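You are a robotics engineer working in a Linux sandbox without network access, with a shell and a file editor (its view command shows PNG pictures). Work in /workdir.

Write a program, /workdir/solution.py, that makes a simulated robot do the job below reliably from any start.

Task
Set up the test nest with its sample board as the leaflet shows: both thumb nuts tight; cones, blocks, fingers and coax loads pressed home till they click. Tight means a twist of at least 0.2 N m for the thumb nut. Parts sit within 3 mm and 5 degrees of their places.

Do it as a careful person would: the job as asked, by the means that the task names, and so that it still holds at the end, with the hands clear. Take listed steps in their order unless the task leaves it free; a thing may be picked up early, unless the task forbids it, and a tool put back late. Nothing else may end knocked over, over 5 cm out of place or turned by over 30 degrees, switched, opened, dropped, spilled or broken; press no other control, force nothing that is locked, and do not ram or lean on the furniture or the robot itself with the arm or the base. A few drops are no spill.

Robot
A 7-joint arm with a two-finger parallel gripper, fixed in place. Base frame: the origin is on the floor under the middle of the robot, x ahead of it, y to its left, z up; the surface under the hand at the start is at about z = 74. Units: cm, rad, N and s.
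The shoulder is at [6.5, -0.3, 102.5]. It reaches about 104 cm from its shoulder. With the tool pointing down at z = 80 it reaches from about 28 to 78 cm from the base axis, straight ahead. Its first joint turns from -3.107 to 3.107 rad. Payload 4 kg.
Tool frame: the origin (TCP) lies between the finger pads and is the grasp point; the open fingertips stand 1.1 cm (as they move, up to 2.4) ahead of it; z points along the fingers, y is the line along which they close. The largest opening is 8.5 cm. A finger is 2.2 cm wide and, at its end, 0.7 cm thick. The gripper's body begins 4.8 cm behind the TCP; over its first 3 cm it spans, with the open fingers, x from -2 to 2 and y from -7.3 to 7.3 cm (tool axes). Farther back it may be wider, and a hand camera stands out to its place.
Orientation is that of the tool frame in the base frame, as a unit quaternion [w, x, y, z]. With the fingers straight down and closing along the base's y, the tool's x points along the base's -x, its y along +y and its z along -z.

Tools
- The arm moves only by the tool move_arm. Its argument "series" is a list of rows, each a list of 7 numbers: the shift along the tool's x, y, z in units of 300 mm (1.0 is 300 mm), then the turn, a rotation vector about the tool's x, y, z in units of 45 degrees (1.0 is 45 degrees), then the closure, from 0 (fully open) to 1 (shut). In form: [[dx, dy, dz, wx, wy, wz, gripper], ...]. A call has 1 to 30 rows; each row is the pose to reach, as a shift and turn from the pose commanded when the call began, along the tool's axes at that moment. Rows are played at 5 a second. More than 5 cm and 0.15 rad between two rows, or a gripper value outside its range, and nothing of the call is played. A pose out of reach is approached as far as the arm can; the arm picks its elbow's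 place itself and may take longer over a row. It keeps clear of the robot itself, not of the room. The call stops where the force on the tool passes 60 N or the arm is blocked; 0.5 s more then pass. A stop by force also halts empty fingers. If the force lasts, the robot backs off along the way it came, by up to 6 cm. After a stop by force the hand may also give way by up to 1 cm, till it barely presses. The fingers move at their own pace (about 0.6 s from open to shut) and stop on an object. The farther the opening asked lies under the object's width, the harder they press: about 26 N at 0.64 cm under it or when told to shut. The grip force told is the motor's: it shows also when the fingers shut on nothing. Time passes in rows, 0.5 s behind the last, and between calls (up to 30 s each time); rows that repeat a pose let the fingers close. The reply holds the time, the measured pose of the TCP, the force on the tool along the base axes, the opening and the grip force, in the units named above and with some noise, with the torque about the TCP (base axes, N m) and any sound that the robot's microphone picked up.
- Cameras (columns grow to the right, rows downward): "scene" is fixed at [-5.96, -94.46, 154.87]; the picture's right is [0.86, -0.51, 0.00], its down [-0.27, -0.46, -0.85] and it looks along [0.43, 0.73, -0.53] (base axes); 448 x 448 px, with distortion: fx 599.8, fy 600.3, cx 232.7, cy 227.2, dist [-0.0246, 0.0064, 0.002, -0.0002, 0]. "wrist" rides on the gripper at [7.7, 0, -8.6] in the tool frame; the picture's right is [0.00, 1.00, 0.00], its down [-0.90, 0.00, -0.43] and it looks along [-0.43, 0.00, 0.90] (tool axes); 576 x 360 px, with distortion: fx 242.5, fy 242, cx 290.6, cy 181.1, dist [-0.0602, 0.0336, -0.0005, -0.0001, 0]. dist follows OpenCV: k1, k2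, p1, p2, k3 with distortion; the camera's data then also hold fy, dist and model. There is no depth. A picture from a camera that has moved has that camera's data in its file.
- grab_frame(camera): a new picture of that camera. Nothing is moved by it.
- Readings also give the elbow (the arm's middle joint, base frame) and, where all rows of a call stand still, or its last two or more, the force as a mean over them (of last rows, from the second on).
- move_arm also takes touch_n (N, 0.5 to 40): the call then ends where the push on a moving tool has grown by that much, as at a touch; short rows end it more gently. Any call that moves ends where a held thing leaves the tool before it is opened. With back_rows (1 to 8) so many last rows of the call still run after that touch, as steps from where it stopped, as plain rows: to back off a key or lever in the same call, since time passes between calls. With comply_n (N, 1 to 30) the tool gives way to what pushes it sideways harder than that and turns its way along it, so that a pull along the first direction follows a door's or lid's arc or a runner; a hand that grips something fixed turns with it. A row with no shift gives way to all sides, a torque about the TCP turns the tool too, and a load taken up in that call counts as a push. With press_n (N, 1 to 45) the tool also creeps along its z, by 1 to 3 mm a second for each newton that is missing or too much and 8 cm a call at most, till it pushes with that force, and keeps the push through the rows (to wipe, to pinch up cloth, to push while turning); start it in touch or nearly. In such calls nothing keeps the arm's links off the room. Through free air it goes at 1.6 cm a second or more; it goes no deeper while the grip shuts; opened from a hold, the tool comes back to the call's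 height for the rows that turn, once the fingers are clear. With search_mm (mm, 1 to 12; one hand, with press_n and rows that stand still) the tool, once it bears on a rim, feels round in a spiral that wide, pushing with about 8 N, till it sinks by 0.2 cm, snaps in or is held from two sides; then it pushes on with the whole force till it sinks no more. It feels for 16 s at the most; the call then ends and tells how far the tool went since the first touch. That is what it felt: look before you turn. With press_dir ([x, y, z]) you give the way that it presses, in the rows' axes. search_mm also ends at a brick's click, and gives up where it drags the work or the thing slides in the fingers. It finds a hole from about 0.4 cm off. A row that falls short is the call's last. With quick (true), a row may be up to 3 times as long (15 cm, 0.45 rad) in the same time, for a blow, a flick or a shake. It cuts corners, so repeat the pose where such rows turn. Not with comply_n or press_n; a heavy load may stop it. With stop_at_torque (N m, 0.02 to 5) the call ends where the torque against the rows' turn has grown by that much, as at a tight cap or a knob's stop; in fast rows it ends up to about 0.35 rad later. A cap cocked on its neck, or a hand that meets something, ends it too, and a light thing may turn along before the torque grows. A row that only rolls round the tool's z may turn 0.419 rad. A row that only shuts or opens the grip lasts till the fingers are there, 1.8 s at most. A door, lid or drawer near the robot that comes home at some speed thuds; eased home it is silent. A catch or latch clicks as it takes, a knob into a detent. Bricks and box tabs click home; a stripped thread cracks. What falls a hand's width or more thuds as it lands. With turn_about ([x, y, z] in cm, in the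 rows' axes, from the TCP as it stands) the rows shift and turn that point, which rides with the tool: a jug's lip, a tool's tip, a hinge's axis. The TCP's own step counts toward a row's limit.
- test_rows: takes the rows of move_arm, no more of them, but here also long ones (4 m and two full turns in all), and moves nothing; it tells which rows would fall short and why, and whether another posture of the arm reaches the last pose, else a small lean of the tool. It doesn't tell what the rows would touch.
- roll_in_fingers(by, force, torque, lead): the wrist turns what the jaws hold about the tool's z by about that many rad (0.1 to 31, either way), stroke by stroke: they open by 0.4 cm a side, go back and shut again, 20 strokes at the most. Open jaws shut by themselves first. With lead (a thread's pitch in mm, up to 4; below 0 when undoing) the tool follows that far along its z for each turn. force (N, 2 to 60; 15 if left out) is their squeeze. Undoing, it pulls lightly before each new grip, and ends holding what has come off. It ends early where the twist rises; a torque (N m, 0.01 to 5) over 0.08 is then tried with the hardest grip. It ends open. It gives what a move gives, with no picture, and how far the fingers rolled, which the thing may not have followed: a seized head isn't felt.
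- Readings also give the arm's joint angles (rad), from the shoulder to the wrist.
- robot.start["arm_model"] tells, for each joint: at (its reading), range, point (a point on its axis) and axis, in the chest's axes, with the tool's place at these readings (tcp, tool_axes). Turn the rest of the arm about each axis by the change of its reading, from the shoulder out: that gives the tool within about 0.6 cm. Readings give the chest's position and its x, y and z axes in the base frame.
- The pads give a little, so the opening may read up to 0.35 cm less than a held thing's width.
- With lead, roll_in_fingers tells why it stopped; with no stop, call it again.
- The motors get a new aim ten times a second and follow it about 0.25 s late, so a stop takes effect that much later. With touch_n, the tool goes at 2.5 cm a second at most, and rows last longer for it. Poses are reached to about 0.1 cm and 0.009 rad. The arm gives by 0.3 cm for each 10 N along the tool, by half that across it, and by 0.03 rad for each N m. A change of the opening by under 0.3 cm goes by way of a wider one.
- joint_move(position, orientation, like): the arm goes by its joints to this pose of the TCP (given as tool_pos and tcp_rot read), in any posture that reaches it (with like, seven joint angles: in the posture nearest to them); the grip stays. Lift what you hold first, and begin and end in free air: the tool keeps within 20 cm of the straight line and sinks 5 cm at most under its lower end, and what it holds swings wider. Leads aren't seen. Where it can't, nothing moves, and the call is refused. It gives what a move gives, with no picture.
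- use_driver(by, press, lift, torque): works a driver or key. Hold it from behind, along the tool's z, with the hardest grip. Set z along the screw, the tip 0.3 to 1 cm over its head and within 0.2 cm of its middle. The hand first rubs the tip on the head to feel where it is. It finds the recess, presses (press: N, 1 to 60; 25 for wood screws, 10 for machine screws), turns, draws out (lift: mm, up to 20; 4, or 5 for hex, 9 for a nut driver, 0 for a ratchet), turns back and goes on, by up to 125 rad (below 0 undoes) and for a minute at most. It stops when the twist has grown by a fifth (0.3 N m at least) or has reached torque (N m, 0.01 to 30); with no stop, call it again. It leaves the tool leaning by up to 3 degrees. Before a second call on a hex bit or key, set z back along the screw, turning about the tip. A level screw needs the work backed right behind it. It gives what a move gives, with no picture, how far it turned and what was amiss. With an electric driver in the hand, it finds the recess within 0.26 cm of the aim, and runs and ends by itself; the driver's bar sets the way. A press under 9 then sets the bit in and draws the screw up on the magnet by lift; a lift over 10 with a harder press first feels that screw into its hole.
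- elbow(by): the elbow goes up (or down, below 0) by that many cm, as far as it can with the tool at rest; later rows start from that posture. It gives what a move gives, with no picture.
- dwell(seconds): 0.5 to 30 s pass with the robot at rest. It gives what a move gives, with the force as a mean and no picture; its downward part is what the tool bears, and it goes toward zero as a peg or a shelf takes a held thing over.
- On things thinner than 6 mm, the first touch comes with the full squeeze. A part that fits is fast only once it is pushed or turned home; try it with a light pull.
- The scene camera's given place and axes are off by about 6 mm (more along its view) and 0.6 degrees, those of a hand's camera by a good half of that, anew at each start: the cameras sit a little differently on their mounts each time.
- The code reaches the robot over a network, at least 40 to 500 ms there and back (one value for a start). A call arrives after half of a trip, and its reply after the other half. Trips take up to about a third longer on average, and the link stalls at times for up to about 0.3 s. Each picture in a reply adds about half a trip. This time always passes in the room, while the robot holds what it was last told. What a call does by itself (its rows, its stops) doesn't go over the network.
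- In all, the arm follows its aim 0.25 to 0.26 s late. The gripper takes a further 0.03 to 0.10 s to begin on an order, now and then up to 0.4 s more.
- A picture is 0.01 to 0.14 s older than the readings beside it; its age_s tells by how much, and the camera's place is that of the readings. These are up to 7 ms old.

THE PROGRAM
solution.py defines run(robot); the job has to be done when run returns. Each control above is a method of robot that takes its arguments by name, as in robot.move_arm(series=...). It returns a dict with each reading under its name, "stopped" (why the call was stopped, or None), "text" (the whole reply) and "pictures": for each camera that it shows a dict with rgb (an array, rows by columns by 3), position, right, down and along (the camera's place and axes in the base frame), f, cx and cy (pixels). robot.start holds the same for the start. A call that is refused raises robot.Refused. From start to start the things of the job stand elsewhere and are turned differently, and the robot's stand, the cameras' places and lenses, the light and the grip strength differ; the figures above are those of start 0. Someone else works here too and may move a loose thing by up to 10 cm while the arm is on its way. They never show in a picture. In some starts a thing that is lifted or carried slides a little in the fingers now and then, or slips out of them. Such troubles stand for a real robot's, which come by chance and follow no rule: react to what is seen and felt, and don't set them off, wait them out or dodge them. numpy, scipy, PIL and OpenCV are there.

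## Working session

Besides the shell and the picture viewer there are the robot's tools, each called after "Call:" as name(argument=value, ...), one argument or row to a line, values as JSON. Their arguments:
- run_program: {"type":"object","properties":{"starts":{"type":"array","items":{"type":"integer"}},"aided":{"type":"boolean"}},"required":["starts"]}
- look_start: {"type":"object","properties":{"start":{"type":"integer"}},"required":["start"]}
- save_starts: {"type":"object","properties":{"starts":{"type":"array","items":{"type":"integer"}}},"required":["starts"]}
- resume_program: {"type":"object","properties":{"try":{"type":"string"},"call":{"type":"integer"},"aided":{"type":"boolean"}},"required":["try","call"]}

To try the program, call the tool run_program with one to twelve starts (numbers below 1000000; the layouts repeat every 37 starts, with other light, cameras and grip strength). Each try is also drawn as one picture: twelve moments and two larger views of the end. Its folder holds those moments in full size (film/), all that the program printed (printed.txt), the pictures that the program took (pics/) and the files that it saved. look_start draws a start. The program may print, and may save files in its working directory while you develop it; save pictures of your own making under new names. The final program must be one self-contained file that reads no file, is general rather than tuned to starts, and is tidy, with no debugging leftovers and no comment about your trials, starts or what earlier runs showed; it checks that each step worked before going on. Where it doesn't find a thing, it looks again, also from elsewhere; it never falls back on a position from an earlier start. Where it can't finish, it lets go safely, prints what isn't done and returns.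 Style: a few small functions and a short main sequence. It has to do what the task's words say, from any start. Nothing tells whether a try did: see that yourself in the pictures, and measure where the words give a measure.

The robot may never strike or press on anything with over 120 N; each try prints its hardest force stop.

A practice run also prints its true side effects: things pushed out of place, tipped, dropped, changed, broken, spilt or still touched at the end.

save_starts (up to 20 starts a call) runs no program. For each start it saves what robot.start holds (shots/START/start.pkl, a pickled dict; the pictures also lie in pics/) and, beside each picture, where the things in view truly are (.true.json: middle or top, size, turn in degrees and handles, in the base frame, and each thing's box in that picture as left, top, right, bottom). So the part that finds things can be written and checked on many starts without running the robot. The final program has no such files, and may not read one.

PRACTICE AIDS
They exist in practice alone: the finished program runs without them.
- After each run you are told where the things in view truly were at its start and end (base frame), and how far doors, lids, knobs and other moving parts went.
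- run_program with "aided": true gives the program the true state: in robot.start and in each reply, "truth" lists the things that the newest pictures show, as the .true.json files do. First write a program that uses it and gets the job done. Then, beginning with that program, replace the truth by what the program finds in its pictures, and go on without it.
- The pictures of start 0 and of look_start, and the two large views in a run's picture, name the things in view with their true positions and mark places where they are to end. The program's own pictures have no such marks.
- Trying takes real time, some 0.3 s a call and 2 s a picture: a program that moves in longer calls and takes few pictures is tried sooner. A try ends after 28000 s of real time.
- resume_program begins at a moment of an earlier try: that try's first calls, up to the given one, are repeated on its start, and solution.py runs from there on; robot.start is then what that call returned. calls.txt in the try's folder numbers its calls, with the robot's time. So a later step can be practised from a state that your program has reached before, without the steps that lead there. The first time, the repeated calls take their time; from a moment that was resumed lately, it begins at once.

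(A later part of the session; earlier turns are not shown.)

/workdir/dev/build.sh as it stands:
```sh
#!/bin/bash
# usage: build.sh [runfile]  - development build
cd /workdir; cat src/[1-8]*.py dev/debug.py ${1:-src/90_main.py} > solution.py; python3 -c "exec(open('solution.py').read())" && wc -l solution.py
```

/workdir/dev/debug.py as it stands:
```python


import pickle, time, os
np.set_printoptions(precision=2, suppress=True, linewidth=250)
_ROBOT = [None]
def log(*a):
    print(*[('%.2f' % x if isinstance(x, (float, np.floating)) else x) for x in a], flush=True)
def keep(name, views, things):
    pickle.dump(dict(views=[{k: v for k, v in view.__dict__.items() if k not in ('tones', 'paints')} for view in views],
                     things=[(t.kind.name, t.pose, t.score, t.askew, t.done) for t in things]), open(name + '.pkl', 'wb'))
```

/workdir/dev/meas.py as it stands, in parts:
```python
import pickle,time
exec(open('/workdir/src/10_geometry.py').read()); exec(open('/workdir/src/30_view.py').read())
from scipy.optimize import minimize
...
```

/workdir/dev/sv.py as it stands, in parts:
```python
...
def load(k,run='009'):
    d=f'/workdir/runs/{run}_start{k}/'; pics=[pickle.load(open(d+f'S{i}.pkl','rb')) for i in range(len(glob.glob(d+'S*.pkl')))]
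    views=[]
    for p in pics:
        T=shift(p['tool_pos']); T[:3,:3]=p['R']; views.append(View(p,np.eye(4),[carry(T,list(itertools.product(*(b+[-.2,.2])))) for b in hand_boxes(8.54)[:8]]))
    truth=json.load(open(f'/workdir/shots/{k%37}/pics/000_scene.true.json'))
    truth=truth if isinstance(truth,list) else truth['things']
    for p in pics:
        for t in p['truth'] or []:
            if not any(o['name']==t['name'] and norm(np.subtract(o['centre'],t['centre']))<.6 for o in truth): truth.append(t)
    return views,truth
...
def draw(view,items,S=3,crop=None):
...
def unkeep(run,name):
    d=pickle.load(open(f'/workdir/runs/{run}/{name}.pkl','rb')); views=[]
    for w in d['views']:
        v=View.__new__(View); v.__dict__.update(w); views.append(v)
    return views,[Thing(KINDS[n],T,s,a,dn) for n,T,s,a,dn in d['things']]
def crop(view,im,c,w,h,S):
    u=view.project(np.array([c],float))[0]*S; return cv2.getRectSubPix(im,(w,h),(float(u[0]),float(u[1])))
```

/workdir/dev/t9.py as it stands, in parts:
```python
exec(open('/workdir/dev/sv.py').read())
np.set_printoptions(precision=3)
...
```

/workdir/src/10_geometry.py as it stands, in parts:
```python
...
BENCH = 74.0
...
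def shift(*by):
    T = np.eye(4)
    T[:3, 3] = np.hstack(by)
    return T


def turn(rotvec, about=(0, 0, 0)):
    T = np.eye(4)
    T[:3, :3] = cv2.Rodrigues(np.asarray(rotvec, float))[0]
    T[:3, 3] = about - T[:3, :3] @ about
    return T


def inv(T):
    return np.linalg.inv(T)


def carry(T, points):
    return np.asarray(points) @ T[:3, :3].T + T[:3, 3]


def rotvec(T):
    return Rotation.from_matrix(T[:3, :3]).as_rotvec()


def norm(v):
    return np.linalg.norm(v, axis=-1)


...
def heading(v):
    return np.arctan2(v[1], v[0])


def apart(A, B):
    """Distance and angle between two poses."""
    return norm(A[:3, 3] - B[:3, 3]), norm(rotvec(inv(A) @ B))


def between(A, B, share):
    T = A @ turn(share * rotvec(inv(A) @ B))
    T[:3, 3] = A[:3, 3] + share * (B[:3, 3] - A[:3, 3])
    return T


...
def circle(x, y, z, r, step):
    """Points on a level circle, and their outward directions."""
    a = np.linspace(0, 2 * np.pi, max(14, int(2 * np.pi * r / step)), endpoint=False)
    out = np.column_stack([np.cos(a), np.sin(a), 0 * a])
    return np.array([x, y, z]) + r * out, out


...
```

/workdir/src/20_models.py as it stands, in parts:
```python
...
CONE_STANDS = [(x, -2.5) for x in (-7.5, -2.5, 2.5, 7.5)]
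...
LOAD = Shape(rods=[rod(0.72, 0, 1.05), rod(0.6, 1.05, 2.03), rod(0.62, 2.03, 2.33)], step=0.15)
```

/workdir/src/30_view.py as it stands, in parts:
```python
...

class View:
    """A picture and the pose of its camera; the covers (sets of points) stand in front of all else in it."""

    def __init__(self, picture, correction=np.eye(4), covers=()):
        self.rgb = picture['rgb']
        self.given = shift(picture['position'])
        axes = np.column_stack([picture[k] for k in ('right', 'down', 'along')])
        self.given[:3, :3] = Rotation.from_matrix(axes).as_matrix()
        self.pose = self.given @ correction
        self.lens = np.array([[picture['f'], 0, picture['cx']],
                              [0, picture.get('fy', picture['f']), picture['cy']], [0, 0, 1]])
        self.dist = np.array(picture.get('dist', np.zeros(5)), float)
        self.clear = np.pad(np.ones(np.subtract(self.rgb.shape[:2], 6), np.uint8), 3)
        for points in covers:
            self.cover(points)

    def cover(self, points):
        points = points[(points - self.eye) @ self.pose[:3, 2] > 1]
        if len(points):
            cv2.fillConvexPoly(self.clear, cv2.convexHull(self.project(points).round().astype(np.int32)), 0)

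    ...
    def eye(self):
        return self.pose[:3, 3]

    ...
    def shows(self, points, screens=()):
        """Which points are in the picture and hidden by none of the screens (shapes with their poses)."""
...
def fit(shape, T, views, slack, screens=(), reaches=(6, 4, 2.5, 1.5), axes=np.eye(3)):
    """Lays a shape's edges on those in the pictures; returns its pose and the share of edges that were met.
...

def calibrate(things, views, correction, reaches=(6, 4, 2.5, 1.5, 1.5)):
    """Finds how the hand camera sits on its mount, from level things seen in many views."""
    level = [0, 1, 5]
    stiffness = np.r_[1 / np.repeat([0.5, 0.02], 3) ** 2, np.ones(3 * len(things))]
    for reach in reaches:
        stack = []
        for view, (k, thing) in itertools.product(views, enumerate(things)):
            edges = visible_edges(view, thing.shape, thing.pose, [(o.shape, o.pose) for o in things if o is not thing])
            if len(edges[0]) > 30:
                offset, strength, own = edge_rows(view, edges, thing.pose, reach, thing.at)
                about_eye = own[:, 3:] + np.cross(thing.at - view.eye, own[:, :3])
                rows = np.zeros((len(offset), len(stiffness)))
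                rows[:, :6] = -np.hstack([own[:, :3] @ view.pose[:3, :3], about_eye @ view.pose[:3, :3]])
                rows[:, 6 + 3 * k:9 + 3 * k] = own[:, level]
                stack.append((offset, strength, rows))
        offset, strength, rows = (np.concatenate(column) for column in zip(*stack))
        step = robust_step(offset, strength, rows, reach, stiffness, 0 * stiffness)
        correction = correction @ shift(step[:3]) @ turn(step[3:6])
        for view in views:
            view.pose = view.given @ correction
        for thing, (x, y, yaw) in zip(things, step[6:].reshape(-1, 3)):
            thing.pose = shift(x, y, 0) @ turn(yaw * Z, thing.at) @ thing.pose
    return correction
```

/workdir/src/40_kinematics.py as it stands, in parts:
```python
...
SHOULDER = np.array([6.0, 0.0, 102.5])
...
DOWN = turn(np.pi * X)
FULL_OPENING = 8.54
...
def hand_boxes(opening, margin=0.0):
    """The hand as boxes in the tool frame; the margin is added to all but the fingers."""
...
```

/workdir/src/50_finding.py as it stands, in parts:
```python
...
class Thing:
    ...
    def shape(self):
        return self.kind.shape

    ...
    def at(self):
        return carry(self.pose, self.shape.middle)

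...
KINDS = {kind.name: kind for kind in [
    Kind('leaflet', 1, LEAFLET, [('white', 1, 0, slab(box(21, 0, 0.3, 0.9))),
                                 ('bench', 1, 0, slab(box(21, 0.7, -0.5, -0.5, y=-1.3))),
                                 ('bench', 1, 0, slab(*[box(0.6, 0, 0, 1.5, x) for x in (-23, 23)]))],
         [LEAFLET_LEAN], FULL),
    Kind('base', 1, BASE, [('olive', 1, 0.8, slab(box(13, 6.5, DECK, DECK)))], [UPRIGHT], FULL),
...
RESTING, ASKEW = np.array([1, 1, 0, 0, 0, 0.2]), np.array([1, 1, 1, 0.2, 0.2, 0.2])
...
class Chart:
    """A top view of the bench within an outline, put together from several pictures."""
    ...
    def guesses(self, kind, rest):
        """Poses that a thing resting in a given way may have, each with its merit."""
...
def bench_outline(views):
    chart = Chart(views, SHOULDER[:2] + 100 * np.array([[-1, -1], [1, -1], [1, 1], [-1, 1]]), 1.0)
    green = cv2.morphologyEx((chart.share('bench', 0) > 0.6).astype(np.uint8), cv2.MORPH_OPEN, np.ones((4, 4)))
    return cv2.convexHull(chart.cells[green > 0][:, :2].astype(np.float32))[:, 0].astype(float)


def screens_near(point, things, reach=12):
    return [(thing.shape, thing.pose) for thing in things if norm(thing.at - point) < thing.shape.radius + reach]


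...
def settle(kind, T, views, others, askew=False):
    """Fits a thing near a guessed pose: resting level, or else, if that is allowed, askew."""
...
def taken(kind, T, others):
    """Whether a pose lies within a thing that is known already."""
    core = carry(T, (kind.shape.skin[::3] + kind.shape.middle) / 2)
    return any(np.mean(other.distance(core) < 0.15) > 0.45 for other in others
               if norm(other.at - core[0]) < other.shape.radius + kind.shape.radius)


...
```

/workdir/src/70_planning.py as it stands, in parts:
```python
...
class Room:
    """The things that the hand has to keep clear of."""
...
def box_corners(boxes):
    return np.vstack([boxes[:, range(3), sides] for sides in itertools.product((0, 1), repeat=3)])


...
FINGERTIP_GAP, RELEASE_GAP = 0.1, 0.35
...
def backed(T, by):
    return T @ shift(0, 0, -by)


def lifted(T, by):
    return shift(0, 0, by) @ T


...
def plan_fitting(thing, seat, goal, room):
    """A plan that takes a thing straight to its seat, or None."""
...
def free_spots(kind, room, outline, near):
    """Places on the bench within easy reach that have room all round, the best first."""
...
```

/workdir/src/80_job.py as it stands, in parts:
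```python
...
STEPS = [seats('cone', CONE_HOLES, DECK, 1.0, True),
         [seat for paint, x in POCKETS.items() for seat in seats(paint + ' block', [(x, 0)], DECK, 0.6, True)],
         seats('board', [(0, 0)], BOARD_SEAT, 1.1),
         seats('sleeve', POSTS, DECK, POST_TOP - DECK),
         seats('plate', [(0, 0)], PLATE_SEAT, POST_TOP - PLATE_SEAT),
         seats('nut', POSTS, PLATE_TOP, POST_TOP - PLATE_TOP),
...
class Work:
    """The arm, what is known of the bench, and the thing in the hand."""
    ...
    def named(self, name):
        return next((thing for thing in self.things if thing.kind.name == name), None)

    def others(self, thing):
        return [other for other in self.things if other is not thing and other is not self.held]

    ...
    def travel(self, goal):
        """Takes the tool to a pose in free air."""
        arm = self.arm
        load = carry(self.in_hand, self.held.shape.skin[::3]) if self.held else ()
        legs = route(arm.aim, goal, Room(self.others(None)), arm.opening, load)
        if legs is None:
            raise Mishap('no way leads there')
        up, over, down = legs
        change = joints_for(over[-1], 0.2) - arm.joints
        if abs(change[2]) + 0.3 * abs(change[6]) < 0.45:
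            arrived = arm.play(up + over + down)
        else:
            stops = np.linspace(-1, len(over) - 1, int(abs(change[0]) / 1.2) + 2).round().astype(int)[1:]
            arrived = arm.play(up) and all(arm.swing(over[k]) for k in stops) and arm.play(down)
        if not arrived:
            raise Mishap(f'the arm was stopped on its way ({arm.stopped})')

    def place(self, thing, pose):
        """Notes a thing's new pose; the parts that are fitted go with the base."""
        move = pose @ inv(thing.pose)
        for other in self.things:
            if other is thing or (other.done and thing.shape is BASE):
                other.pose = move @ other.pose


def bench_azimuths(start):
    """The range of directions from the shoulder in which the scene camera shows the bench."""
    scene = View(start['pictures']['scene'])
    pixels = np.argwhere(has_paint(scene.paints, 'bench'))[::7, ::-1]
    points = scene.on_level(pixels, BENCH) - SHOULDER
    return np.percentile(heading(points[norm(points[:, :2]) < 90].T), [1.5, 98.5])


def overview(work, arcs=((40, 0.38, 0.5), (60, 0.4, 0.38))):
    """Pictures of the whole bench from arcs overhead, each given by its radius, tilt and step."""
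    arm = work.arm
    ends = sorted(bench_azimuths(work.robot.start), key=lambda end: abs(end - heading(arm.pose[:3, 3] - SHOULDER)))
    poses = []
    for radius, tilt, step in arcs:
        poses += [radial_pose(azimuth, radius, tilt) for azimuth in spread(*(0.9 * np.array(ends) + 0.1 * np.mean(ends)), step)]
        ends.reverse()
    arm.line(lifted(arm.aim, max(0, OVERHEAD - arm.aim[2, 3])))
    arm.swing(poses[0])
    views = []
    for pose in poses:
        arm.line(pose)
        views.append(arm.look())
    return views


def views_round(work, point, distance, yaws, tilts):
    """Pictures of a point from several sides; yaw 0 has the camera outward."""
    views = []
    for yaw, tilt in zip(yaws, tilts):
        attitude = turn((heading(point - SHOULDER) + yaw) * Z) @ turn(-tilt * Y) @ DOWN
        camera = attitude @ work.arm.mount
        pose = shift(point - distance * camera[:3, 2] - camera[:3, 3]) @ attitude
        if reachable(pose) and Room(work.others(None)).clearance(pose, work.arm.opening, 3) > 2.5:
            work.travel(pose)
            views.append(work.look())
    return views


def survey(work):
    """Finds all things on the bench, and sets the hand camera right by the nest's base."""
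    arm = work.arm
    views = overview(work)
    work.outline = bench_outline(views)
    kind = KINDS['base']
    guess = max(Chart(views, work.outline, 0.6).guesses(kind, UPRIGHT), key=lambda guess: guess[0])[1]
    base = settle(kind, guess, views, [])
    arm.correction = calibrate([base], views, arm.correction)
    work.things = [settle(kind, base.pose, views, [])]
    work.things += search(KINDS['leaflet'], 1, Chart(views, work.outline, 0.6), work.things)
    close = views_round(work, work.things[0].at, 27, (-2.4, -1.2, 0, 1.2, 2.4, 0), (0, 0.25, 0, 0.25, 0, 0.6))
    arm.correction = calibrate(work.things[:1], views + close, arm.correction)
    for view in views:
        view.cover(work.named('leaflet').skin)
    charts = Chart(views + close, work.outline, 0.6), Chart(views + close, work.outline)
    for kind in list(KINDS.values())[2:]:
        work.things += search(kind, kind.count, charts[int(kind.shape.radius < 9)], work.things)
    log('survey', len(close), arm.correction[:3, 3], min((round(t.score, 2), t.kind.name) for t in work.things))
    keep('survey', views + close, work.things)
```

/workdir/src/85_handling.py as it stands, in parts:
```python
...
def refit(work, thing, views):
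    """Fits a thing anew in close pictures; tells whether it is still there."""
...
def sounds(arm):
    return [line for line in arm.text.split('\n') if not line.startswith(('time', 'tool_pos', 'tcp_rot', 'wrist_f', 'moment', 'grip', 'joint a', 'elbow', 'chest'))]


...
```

```bash
cd /workdir && python3 - <<'E'
import re
p='src/30_view.py'; s=open(p).read()
old=s[s.index('class View:'):s.index("        self.lens = np.array")]
new='''def camera_pose(picture):
    T = shift(picture['position'])
    T[:3, :3] = Rotation.from_matrix(np.column_stack([picture[k] for k in ('right', 'down', 'along')])).as_matrix()
    return T


class View:
    """A picture, and the pose of its camera: the tool's pose and the camera's mount on it."""

    def __init__(self, picture, tool, mount=np.eye(4)):
        self.rgb, self.tool, self.pose = picture['rgb'], tool, tool @ mount
'''
s=s.replace(old,new)
s=s.replace('''        for points in covers:
            self.cover(points)

    def cover(self, points):
''','''
    def cover(self, points):
        """Blanks out what lies behind a body that is given by its points."""
''')
s=s.replace('def calibrate(things, views, correction,','def calibrate(things, views, mount,')
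s=s.replace('''        correction = correction @ shift(step[:3]) @ turn(step[3:6])
        for view in views:
            view.pose = view.given @ correction''','''        mount = mount @ shift(step[:3]) @ turn(step[3:6])
        for view in views:
            view.pose = view.tool @ mount''').replace('    return correction','    return mount')
open(p,'w').write(s)
p='src/80_job.py'; s=open(p).read()
s=s.replace('arm.correction','arm.mount').replace("scene = View(start['pictures']['scene'])","picture = start['pictures']['scene']\n    scene = View(picture, camera_pose(picture))")
open(p,'w').write(s)
p='dev/sv.py'; s=open(p).read()
s=s.replace("views.append(View(p,np.eye(4),[carry(T,list(itertools.product(*(b+[-.2,.2])))) for b in hand_boxes(8.54)[:8]]))","views.append(View(p,T,inv(T)@camera_pose(p))); [views[-1].cover(carry(T,list(itertools.product(*(b+[-.2,.2]))))) for b in hand_boxes(8.54)[:8]]")
open(p,'w').write(s)
E
cat > src/60_arm.py <<'E'


# ---------------------------------------------------------------- the arm

class Mishap(Exception):
    """A step did not go as planned."""


def steps_between(A, B, step=4.5):
    distance, angle = apart(A, B)
    count = int(max(1, np.ceil(distance / step), np.ceil(angle / 0.14)))
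    return [between(A, B, k / count) for k in range(1, count + 1)]


class Arm:
    """Moves the tool by poses in the base frame, and keeps the latest readings."""

    def __init__(self, robot):
        self.robot, self.closure = robot, 0.0
        self.note(robot.start)
        self.aim = self.pose
        self.mount = inv(self.pose) @ camera_pose(robot.start['pictures']['wrist'])

    def note(self, reply):
        w, *xyz = reply['tcp_rot']
        self.pose = shift(reply['tool_pos'])
        self.pose[:3, :3] = Rotation.from_quat([*xyz, w]).as_matrix()
        self.opening, self.force = reply['grip_width'], np.array(reply['wrist_force'])
        self.joints, self.text = np.array(reply['joint angles']), reply['text']
        self.stopped = reply['stopped'] or ('out of reach' if 'out of reach' in self.text else None)

    def play(self, poses, **options):
        """Runs through the poses; tells whether it got to the last."""
        for first in range(0, len(poses), 30):
            part = poses[first:first + 30]
            moves = [inv(self.aim) @ T for T in part]
            rows = [[*map(float, np.r_[D[:3, 3] / 30, rotvec(D) / (np.pi / 4)]), self.closure] for D in moves]
            self.note(self.robot.move_arm(series=rows, **options))
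            self.aim = self.pose if self.stopped else part[-1]
            if self.stopped:
                return False
        return True

    def line(self, T, step=4.5, **options):
        return self.play(steps_between(self.aim, T, step), **options)

    def swing(self, T, like):
        """Goes to a pose by the joints, in the posture nearest to the given one."""
        x, y, z, w = Rotation.from_matrix(T[:3, :3]).as_quat()
        self.note(self.robot.joint_move(position=T[:3, 3].tolist(), orientation=[w, x, y, z], like=like.tolist()))
        self.aim = self.pose if self.stopped else T
        return not self.stopped

    def home_in(self, T):
        """Goes to a nearby pose in free air, free of the drift that relative moves leave."""
        return self.swing(T, self.joints)

    def press(self, force, rows, **options):
        """Pushes straight down with a force; tells how far the aim sank."""
        start = self.aim
        self.play([start] * rows, press_n=force, press_dir=(-start[2, :3]).tolist(), **options)
        if not self.stopped:
            self.aim = lifted(start, self.pose[2, 3] - start[2, 3] - 0.03 * max(self.force[2], 0))

    def grip(self, opening):
        self.closure = float(np.clip(1 - opening / FULL_OPENING, 0, 1))
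        self.play([self.aim] * 2)

    def look(self):
        reply = self.robot.grab_frame(camera='wrist')
        self.note(reply)
        view = View(reply['pictures']['wrist'], self.pose, self.mount)
        for part in hand_boxes(self.opening)[:8]:
            view.cover(carry(self.pose, box_corners(part[None] + (-0.12, 0.12))))
        return view
E
sed -i 's/all(arm.swing(over\[k\]) for k in stops)/all(arm.swing(over[k], joints_for(over[k], 0.2)) for k in stops)/; s/    arm.swing(poses\[0\])/    arm.swing(poses[0], joints_for(poses[0], 0.2))/' src/80_job.py
cat > dev/run_x.py <<'E'


def run(robot):
    import traceback
    work = Work(robot); arm = work.arm
    try:
        experiment(work, arm, robot)
    except Exception as e:
        log(''.join(traceback.format_exception(e)[-3:]), arm.text)

def now(arm): return float(arm.text.split('\n')[0].split()[-1])

def tk(work, thing, plan):
    arm, before = work.arm, thing.pose
    for k in range(2):
        arm.grip(plan.opening + 2)
        work.travel(backed(plan.source @ plan.grasp, 6))
        refit(work, thing, [work.look()])
        tool = thing.pose @ inv(before) @ plan.source @ plan.grasp
        arm.grip(plan.opening)
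        arm.line(backed(tool, 0.4), 1.0)
        arm.home_in(tool)
        e0 = (inv(tool) @ arm.pose)[:3, 3]
        arm.grip(0)
        work.held, work.in_hand = thing, inv(arm.pose) @ tool @ inv(plan.grasp)
        work.in_hand[1, 3] = inv(plan.grasp)[1, 3]
        log('  gripped', arm.opening, plan.width, e0, (inv(tool) @ arm.pose)[:3, 3], arm.force)
        keep('grip_' + thing.kind.name, [work.look()], work.things)
        arm.line(lifted(arm.aim, 2), 0.7)
        return arm.opening > 0.5

def experiment(work, arm, robot):
    survey(work)
    base = work.named('base')
    spot = free_spots(KINDS['nut'], Room(work.things), work.outline, base.at)[0]
    T = shift(spot + 12 * Z) @ turn(heading(spot - SHOULDER) * Z) @ DOWN
    work.travel(T)
    for k in range(5):
        G = shift(np.random.randn(3) * 0.3) @ T
        t0 = now(arm); arm.home_in(G); a = (arm.pose - G)[:3, 3]; t1 = now(arm); r = apart(arm.pose, G)[1] * 1000
        arm.play([G] * 3); b = (arm.pose - G)[:3, 3]
        arm.press(5, 5)
        log('jm', t1 - t0, a, r, b, (arm.pose - G)[:3, 3])
        arm.line(T)
    for seat in STEPS[7][0], STEPS[5][0], STEPS[5][1]:
        goal = work.goal(seat)
        plans = [(plan_fitting(t, seat, goal, Room(work.others(t))), t) for t in work.things if t.kind is seat.kind and not t.done]
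        plans = sorted((p for p in plans if p[0]), key=lambda p: p[0].cost)
        if not plans: continue
        plan, thing = plans[0]
        log(seat.kind.name, plan.cost, plan.short, now(arm))
        if not tk(work, thing, plan):
            work.held = None; continue
        local = inv(base.pose) @ plan.target
        work.travel(lifted(plan.target @ plan.grasp, seat.stroke + 1.5))
        view = work.look()
        held = view.tool @ work.in_hand
        seen, score = fit(thing.shape, held, [view], np.array([0.2, 0.2, 0.1, 0, 0, 0]), (), (5, 3, 2, 1.5), view.tool[:3, :3])
        log('  in hand', score, (carry(seen, thing.shape.middle) - carry(held, thing.shape.middle)) @ view.tool[:3, :3])
        found, score = fit(base.shape, base.pose, [view], RESTING, [(thing.shape, seen)] + screens_near(base.at, work.others(base)))
        log('  host', score, found[:3, 3] - base.pose[:3, 3], apart(found, base.pose)[1] * 57.3)
        keep(f'hover{len([t for t in work.things if t.done])}', [view], work.things)
        work.place(base, found)
        tool = base.pose @ local @ inv(work.in_hand)
        arm.home_in(lifted(tool, seat.stroke + 0.3))
        f0 = arm.force
        state = lambda: (arm.pose[:3, 3] - tool[:3, 3], arm.force - f0, arm.opening, [s for s in sounds(arm) if not s.startswith(('joints', 'mean'))])
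        log('  above', *state())
        arm.press(5, 8); log('  bear', *state())
        if thing.shape is LOAD:
            if arm.pose[2, 3] - tool[2, 3] > 0.7:
                arm.press(8, 8, search_mm=4); log('  search', *state())
            for f in 20, 30, 40:
                arm.press(f, 6); log('  press', f, *state())
                if 'snap' in arm.text: break
            arm.line(lifted(arm.aim, 0.03 * f - 0.1))
        else:
            keep(f'bear{len([t for t in work.things if t.done])}', [work.look()], work.things)
            if seat is STEPS[5][1]:
                arm.press(6, 8, search_mm=3); log('  search', *state())
            room = arm.joints[6]
            log('  ', [s for s in sounds(arm) if s.startswith('joints')], arm.joints)
            for k in range(3):
                arm.note(robot.roll_in_fingers(by=6.3 if k < 2 else 31, force=20, torque=0.3, lead=1.25))
                log('  roll', now(arm), *state())
                keep(f'roll{len([t for t in work.things if t.done])}_{k}', [work.look()], work.things)
                if arm.opening < 1: break
            arm.aim = arm.pose
        arm.grip(plan.width + 2 * RELEASE_GAP)
        thing.pose, thing.done, work.held = base.pose @ local, True, None
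        arm.line(backed(arm.aim, 3), 1)
        arm.aim = arm.pose
E
dev/build.sh dev/run_x.py
```

```text
1373 solution.py
```

Call:
run_program(
  starts=[0],
  aided=true,
)

```text
start 0: the program ran to its end; ended at 9 s after 4 calls; force stops 0; side effects: none; picture: runs/015_start0/film.png
truly, at the start (base frame, cm): test nest base middle [47.3, 6.5, 79.3], turned -39.0 degrees; sample board middle [37.1, -24.6, 76.0], turned 176.0 degrees; spacer sleeve middle [59.3, 53.8, 76.5], turned -93.0 degrees; spacer sleeve middle [49.1, 48.9, 76.5], turned 164.0 degrees; press plate middle [49.5, -20.5, 76.0], turned -90.0 degrees; guide cone middle [37.0, 48.0, 78.8], turned -90.0 degrees; guide cone middle [37.0, 43.0, 78.8], turned -90.0 degrees; guide cone middle [37.0, 38.0, 78.8], turned -90.0 degrees; guide cone middle [37.0, 33.0, 78.8], turned -90.0 degrees; probe block middle [52.7, 40.9, 75.3], turned 103.0 degrees; probe block middle [59.5, 25.4, 75.3], turned -132.0 degrees; probe block middle [65.9, 19.0, 75.3], turned 112.0 degrees; probe block middle [68.3, 41.1, 75.3], turned 45.0 degrees; thumb nut middle [72.8, -16.6, 74.7], turned -163.0 degrees; thumb nut middle [60.4, -37.3, 74.7], turned 145.0 degrees; push finger middle [32.9, 35.6, 74.7], turned -177.0 degrees
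truly, at the end (base frame, cm): test nest base middle [47.3, 6.5, 79.3], turned -39.0 degrees; sample board middle [37.1, -24.6, 76.0], turned 176.0 degrees; spacer sleeve middle [59.3, 53.8, 76.5], turned -93.0 degrees; spacer sleeve middle [49.1, 48.9, 76.5], turned 164.0 degrees; press plate middle [49.5, -20.5, 76.0], turned -90.0 degrees; guide cone middle [37.0, 48.0, 78.8], turned -90.0 degrees; guide cone middle [37.0, 43.0, 78.8], turned -90.0 degrees; guide cone middle [37.0, 38.0, 78.8], turned -90.0 degrees; guide cone middle [37.0, 33.0, 78.8], turned -90.0 degrees; probe block middle [52.7, 40.9, 75.3], turned 103.0 degrees; probe block middle [59.5, 25.4, 75.3], turned -132.0 degrees; probe block middle [65.9, 19.0, 75.3], turned 112.0 degrees; probe block middle [68.3, 41.1, 75.3], turned 45.0 degrees; thumb nut middle [72.8, -16.6, 74.7], turned -163.0 degrees; thumb nut middle [60.4, -37.3, 74.7], turned 145.0 degrees; push finger middle [32.9, 35.6, 74.7], turned -177.0 degrees
  File "solution.py", line 713, in look
    self.note(reply)
    ~~~~~~~~~^^^^^^^
  File "solution.py", line 667, in note
    w, *xyz = reply['tcp_rot']
              ~~~~~^^^^^^^^^^^
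KeyError: 'tcp_rot'
 time: 8.5
tool_pos: [26.2, 34.55, 105.04]
tcp_rot: [-0.094, 0.852, 0.488, 0.163]
wrist_force: [0.7, -0.3, -0.8]
mean force: [0.05, -0.13, 0.06]
moment: [0.02, -0.01, -0.04]
grip_width: 8.55
gripper_force: 0.0
joint angles: [1.127, -0.026, 0.089, 1.944, 0.003, 0.843, 0.0]
elbow: [6.15, -1.31, 144.44]
joints allow a turn about the tool's z of: [2.967, -2.967]
chest position: [0.0, 0.03, 102.49]
chest axes: [[1.0, 0.0, 0.0], [0.0, 1.0, 0.0], [0.0, 0.0, 1.0]]
```

```bash
cd /workdir && python3 - <<'E'
p='src/60_arm.py'; s=open(p).read()
old=s[s.index("        reply = self.robot.grab_frame"):]
new='''        """A picture from the hand camera, whose axes are told more finely than the tool's."""
        picture = self.robot.grab_frame(camera='wrist')['pictures']['wrist']
        tool = camera_pose(picture) @ inv(self.told_mount)
        tool[:3, 3] = self.pose[:3, 3]
        view = View(picture, tool, self.mount)
        for part in hand_boxes(self.opening)[:8]:
            view.cover(carry(tool, box_corners(part[None] + (-0.12, 0.12))))
        return view
'''
s=s.replace(old,new).replace("self.mount = inv(self.pose) @ camera_pose","self.mount = self.told_mount = inv(self.pose) @ camera_pose")
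open(p,'w').write(s)
E
dev/build.sh dev/run_x.py
```

```text
1375 solution.py
```

Call:
run_program(
  starts=[0],
)

```text
start 0: the program ran to its end; ended at 440 s after 126 calls; force stops 0; side effects: none; picture: runs/016_start0/film.png
truly, at the start (base frame, cm): test nest base middle [47.3, 6.5, 79.3], turned -39.0 degrees; sample board middle [37.1, -24.6, 76.0], turned 176.0 degrees; spacer sleeve middle [59.3, 53.8, 76.5], turned -93.0 degrees; spacer sleeve middle [49.1, 48.9, 76.5], turned 164.0 degrees; press plate middle [49.5, -20.5, 76.0], turned -90.0 degrees; guide cone middle [37.0, 48.0, 78.8], turned -90.0 degrees; guide cone middle [37.0, 43.0, 78.8], turned -90.0 degrees; guide cone middle [37.0, 38.0, 78.8], turned -90.0 degrees; guide cone middle [37.0, 33.0, 78.8], turned -90.0 degrees; probe block middle [52.7, 40.9, 75.3], turned 103.0 degrees; probe block middle [59.5, 25.4, 75.3], turned -132.0 degrees; probe block middle [65.9, 19.0, 75.3], turned 112.0 degrees; probe block middle [68.3, 41.1, 75.3], turned 45.0 degrees; thumb nut middle [72.8, -16.6, 74.7], turned -163.0 degrees; thumb nut middle [60.4, -37.3, 74.7], turned 145.0 degrees; push finger middle [32.9, 35.6, 74.7], turned -177.0 degrees
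truly, at the end (base frame, cm): test nest base middle [47.2, 6.5, 79.3], turned -39.0 degrees; sample board middle [37.1, -24.6, 76.0], turned 176.0 degrees; spacer sleeve middle [59.3, 53.8, 76.5], turned -93.0 degrees; spacer sleeve middle [49.1, 48.9, 76.5], turned 164.0 degrees; press plate middle [49.5, -20.5, 76.0], turned -90.0 degrees; guide cone middle [37.0, 48.0, 78.8], turned -90.0 degrees; guide cone middle [37.0, 43.0, 78.8], turned -90.0 degrees; guide cone middle [37.0, 38.0, 78.8], turned -90.0 degrees; guide cone middle [37.0, 33.0, 78.8], turned -90.0 degrees; probe block middle [52.7, 40.9, 75.3], turned 103.0 degrees; probe block middle [59.5, 25.4, 75.3], turned -132.0 degrees; probe block middle [65.9, 19.0, 75.3], turned 112.0 degrees; probe block middle [68.3, 41.1, 75.3], turned 45.0 degrees; thumb nut middle [55.4, 0.0, 84.1], turned 46.0 degrees; thumb nut middle [39.0, 13.1, 84.2], turned 88.0 degrees; push finger middle [32.9, 35.6, 74.7], turned -177.0 degrees
survey 5 [ 7.57  0.26 -8.59] (0.48, 'tray')
jm 0.90 [ 0.   -0.01  0.01] 2.52 [0.02 0.01 0.  ] [ 0.01 -0.   -1.07]
jm 0.80 [0.02 0.01 0.02] 2.52 [0.02 0.   0.03] [ 0.03  0.01 -1.06]
jm 0.80 [ 0.04  0.   -0.03] 3.22 [0.05 0.03 0.01] [-0.    0.02 -1.05]
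jm 0.80 [ 0.03 -0.    0.08] 2.52 [-0.   -0.01  0.06] [-0.01 -0.   -1.04]
jm 0.70 [-0.03 -0.01  0.01] 2.52 [-0.01 -0.   -0.01] [ 0.01 -0.02 -1.05]
load 0.80 0.00 108.70
  refit load 0.74 [-0.05  0.03 -0.  ] 0.00
  gripped 1.40 1.44 [ 0.03 -0.04 -0.05] [ 0.02  0.03 -0.01] [-0.4  0.8 -0.1]
  in hand 0.75 [-0.05  0.04 -0.02]
  host 0.63 [-0.   -0.02 -0.  ] 0.05
  above [0.   0.01 1.27] [0. 0. 0.] 1.40 []
  bear [0.   0.05 0.59] [-1.5 -1.   4.7] 1.40 []
  press 20 [ 0.06  0.04 -0.23] [-3.4 -0.4 16. ] 1.29 ['heard: snap']
nut 0.39 0.00 134.10
  refit nut 0.88 [-0.06 -0.   -0.  ] 0.00
  gripped 2.74 2.76 [-0.02 -0.02 -0.04] [-0.02 -0.02 -0.03] [ 0.7 -0.2 -0.6]
  in hand 0.87 [-0.06  0.03  0.03]
  host 0.81 [ 0.02 -0.01  0.  ] 0.08
  above [ 0.04 -0.03  1.81] [0. 0. 0.] 2.74 []
  bear [-0.02  0.    0.73] [-1.2  2.1  4. ] 2.72 []
   ["joints allow a turn about the tool's z of: [4.363, -4.363]"] [ 0.07  0.41 -0.38  2.06  0.21  0.71 -0.22]
  roll 178.90 [-0.07  0.04  0.59] [1.2 0.8 0. ] 4.15 ['fingers rolled: 6.301', 'strokes: 3']
  roll 210.40 [-0.03  0.01  0.51] [ 0.3  0.8 -0.5] 4.14 ['fingers rolled: 6.301', 'strokes: 3']
  roll 269.80 [-0.08  0.    0.28] [1.1 1.  1. ] 4.05 ['fingers rolled: 13.439', 'strokes: 5']
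nut 0.40 0.00 272.40
  refit nut 0.85 [-0.02 -0.   -0.  ] 0.00
  gripped 2.75 2.76 [-0.03 -0.    0.07] [-0.03 -0.01 -0.02] [ 0.1  0.5 -0.3]
  in hand 0.72 [-0.08  0.03 -0.02]
  host 0.76 [-0.05  0.04 -0.  ] 0.05
  above [-0.02  0.03  1.77] [0. 0. 0.] 2.75 []
  bear [0.02 0.01 0.71] [-0.7  0.7  3.6] 2.75 []
  search [-0.03  0.02  0.69] [-0.8 -0.7  0.5] 2.75 ['the tool went since the first touch: [-0.04, 0.01, -0.02]', 'stopped in row 8: it sank and bears again, or is held from two sides; the commanded pose is now the measured one']
   ["joints allow a turn about the tool's z of: [3.84, -4.014]"] [-0.03  0.61 -0.05  1.63  0.04  0.89 -0.19]
  roll 333.50 [-0.02  0.02  0.6 ] [-0.5  0.7  0.4] 4.14 ['fingers rolled: 6.301', 'strokes: 3']
  roll 364.80 [-0.03  0.02  0.52] [-1.   0.   0.6] 4.14 ['fingers rolled: 6.301', 'strokes: 3']
  roll 437.00 [-0.02  0.05  0.3 ] [-0.1  0.6 -0.1] 4.17 ['fingers rolled: 15.882', 'strokes: 6']
```

```bash
cd /workdir
cat > dev/t10.py <<'E'
exec(open('/workdir/dev/sv.py').read())
for k in range(37):
    st=pickle.load(open(f'/workdir/shots/{k}/start.pkl','rb'))
    truth=json.load(open(f'/workdir/shots/{k}/pics/000_scene.true.json')); truth=truth if isinstance(truth,list) else truth['things']
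    c=np.array([t['centre'] for t in truth])-SHOULDER; az=np.degrees(heading(c.T)); r=norm(c[:,:2])
    tl=[(t['name'].split()[-1],int(t['tilt'])) for t in truth if 3<t['tilt'] and not (t['name']=='push finger' and 86<t['tilt']<94)]
    print(k,np.degrees(bench_azimuths(st)).round(),int(az.min()),int(az.max()),'r',int(r.min()),int(r.max()),tl)
E
python3 dev/t10.py
```

```text
0 [-58.  66.] -38 57 r 39 75 [('board', 20)]
1 [-59.  55.] -44 50 r 45 76 [('board', 8)]
2 [-54.  61.] -27 57 r 43 69 [('finger', 8)]
3 [-57.  64.] -46 54 r 41 76 [('board', 7)]
4 [-69.  53.] -53 51 r 21 57 []
5 [-59.  57.] -42 47 r 42 78 []
6 [-45.  58.] -28 53 r 35 82 [('board', 9)]
7 [-44.  73.] -28 69 r 23 61 []
8 [-60.  70.] -45 64 r 27 78 []
9 [-103.   14.] -78 4 r 38 81 []
10 [-55.  68.] -39 63 r 32 79 []
11 [-55.  70.] -29 65 r 31 71 []
12 [-61.  67.] -28 61 r 27 80 []
13 [-45.  63.] -35 53 r 39 79 [('board', 20)]
14 [-53.  58.] -42 49 r 33 71 []
15 [-58.  65.] -49 59 r 28 69 []
16 [-57.  67.] -54 61 r 28 70 []
17 [-60.  65.] -43 57 r 30 77 [('board', 6)]
18 [-64.  53.] -46 54 r 40 69 []
19 [-52.  60.] -28 54 r 41 80 []
20 [-54.  67.] -33 57 r 39 82 []
21 [-51.  61.] -27 53 r 35 79 []
22 [-67.  64.] -51 55 r 34 66 [('board', 5)]
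23 [-57.  69.] -44 58 r 29 70 [('board', 9)]
24 [-52.  58.] -31 50 r 33 84 [('board', 24)]
25 [-55.  56.] -33 45 r 40 73 [('board', 8)]
26 [-59.  51.] -49 46 r 36 72 []
27 [-51.  63.] -36 53 r 36 77 [('board', 8)]
28 [-53.  67.] -39 53 r 34 74 [('board', 6)]
29 [-47.  58.] -33 54 r 42 85 [('board', 8)]
30 [-112.   13.] -85 17 r 28 70 []
31 [-59.  63.] -49 54 r 32 79 [('board', 12)]
32 [-52.  67.] -35 62 r 30 88 [('board', 10)]
33 [-61.  56.] -47 46 r 34 66 [('board', 8)]
34 [-50.  54.] -35 48 r 38 86 [('board', 11)]
35 [-65.  60.] -41 50 r 38 70 []
36 [-58.  59.] -36 55 r 36 79 [('board', 11)]
```

```bash
cd /workdir && cat > dev/t11.py <<'E'
exec(open('/workdir/dev/sv.py').read())
run=sys.argv[1]
views,things=unkeep(run,'survey')
outline=bench_outline(views[:-5])
print([(k.name,sum(t.kind is k for t in things)) for k in KINDS.values() if sum(t.kind is k for t in things)<k.count])
ch=Chart(views,outline,0.25)
num=np.zeros((*ch.inside.shape,3)); den=np.zeros(ch.inside.shape)
for v in views:
    pts=ch.cells.reshape(-1,3)+[0,0,1]; away=(pts[:,:2]-v.eye[:2])/(v.eye[2]-BENCH)
    w=((1+(away**2).sum(1))**-8*v.at(v.clear,pts)).reshape(den.shape); num+=w[...,None]*v.at(v.rgb,pts).reshape(num.shape); den+=w
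im=(num/np.maximum(den,1e-12)[...,None]).astype(np.uint8)[:,:,::-1].copy()
px=lambda p:((p[...,:2]-ch.cells[0,0,:2])/0.25).round().astype(np.int32)
cv2.polylines(im,[px(outline)],True,(0,0,255))
for t in things:
    cv2.polylines(im,[cv2.convexHull(px(t.skin))],True,(255,0,255))
for v in views: cv2.circle(im,tuple(map(int,px(v.eye))),3,(255,255,0),-1)
cv2.imwrite('v/chart.png',cv2.resize(np.rot90(im[::-1]),None,fx=1.4,fy=1.4))
print([(t.kind.name,round(t.score,2)) for t in things])
E
python3 dev/t11.py 014_start7
```

```text
[('yellow block', 0), ('cone', 2)]
[('base', 0.73), ('leaflet', 0.46), ('plate', 0.76), ('holder', 0.58), ('tray', 0.56), ('board', 0.76), ('red block', 0.65), ('blue block', 0.75), ('green block', 0.72), ('cone', 0.65), ('cone', 0.62), ('sleeve', 0.68), ('sleeve', 0.67), ('nut', 0.68), ('nut', 0.68), ('finger', 0.67), ('finger', 0.7), ('finger', 0.71), ('finger', 0.64), ('load', 0.65), ('load', 0.55)]
```

View /workdir/v/chart.png

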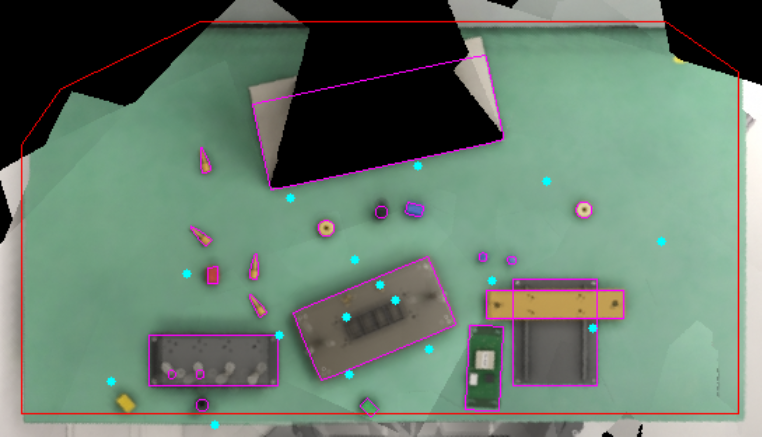

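```bash
cd /workdir && cat > dev/t12.py <<'E'
exec(open('/workdir/dev/sv.py').read())
views,things=unkeep('014_start7','survey')
outline=bench_outline(views[:-5])
ch=Chart(views,outline)
ims=[]
for name in ('yellow block','cone'):
    kind=KINDS[name]; oth=[t for t in things if t.kind is not kind]
    for m,T in sorted(ch.guesses(kind,kind.rests[0]),key=lambda g:-g[0])[:9]:
        t=settle(kind,T,views,oth); print(name,round(float(m),2),T[:3,3],taken(kind,T,oth),round(t.score,2),t.pose[:3,3],taken(kind,t.pose,oth))
h=[t for t in things if t.kind.name=='holder'][0]
print(carry(h.pose,[(x,y*s,3.4) for x,y in CONE_STANDS for s in (1,-1)]))
vs=sorted([v for v in views if v.shows(h.at[None])[0]],key=lambda v:norm(v.eye-h.at))[:4]
cv2.imwrite('v/a.png',np.vstack([np.hstack([crop(v,draw(v,[],2),h.at,420,330,2) for v in vs[i:i+2]]) for i in (0,2)]))
E
python3 dev/t12.py
```

```text
yellow block 0.7 [27.  56.2 74. ] False 0.32 [27.12 56.3  74.  ] False
cone 0.68 [32.2 47.8 77.4] False 0.64 [32.02 48.18 77.4 ] False
cone 0.63 [89.  -7.4 77.4] False 0.19 [89.29 -7.52 77.4 ] False
cone 0.61 [80.6 29.8 77.4] False 0.12 [80.78 29.19 77.4 ] False
cone 0.6 [74.6 32.6 77.4] False 0.08 [74.73 32.96 77.4 ] False
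cone 0.6 [64.6 72.6 77.4] False 0.03 [64.56 72.23 77.4 ] False
cone 0.6 [79.4 -9.8 77.4] False 0.11 [ 78.47 -10.01  77.4 ] False
cone 0.6 [ 81.8 -51.4  77.4] False 0.12 [ 82.06 -52.3   77.4 ] False
cone 0.59 [59.  73.8 77.4] False 0.11 [58.79 73.56 77.4 ] False
cone 0.59 [79.4 34.2 77.4] False 0.14 [79.78 34.06 77.4 ] False
[[32.01 48.19 77.41]
 [37.01 48.19 77.41]
 [32.01 43.19 77.41]
 [37.01 43.19 77.4 ]
 [32.01 38.19 77.4 ]
 [37.01 38.19 77.4 ]
 [32.01 33.19 77.4 ]
 [37.01 33.19 77.4 ]]
```

View /workdir/v/a.png

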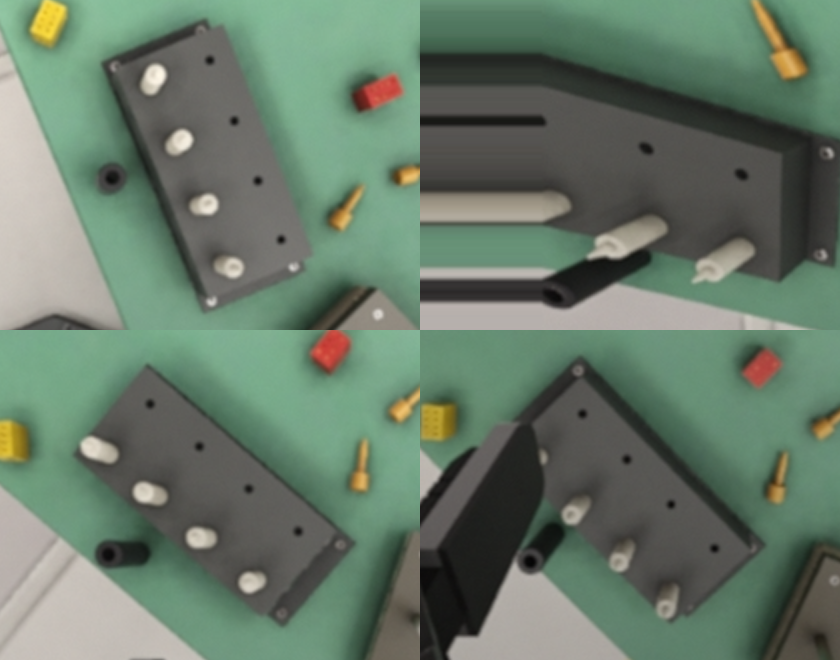

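```bash
cd /workdir && cat > dev/t13.py <<'E'
exec(open('/workdir/dev/sv.py').read())
ims=[]
for run,n in [('013_start0',f'hover{i}') for i in (0,4,5,9)]+[('016_start0','hover0'),('016_start0','grip_load'),('016_start0','hover1'),('013_start0','hover8')]:
    v=unkeep(run,n)[0][0]; im=draw(v,[],3)
    m=cv2.resize(v.clear,None,fx=3,fy=3,interpolation=cv2.INTER_NEAREST); cv2.drawContours(im,cv2.findContours(m,cv2.RETR_LIST,cv2.CHAIN_APPROX_NONE)[0],-1,(255,0,255),1)
    ims.append(crop(v,im,carry(v.tool,(0,0,2.6)),300,380,3))
cv2.imwrite('v/a.png',np.vstack([np.hstack(ims[:4]),np.hstack(ims[4:])]))
E
python3 dev/t13.py
```

```text
(no output)
```

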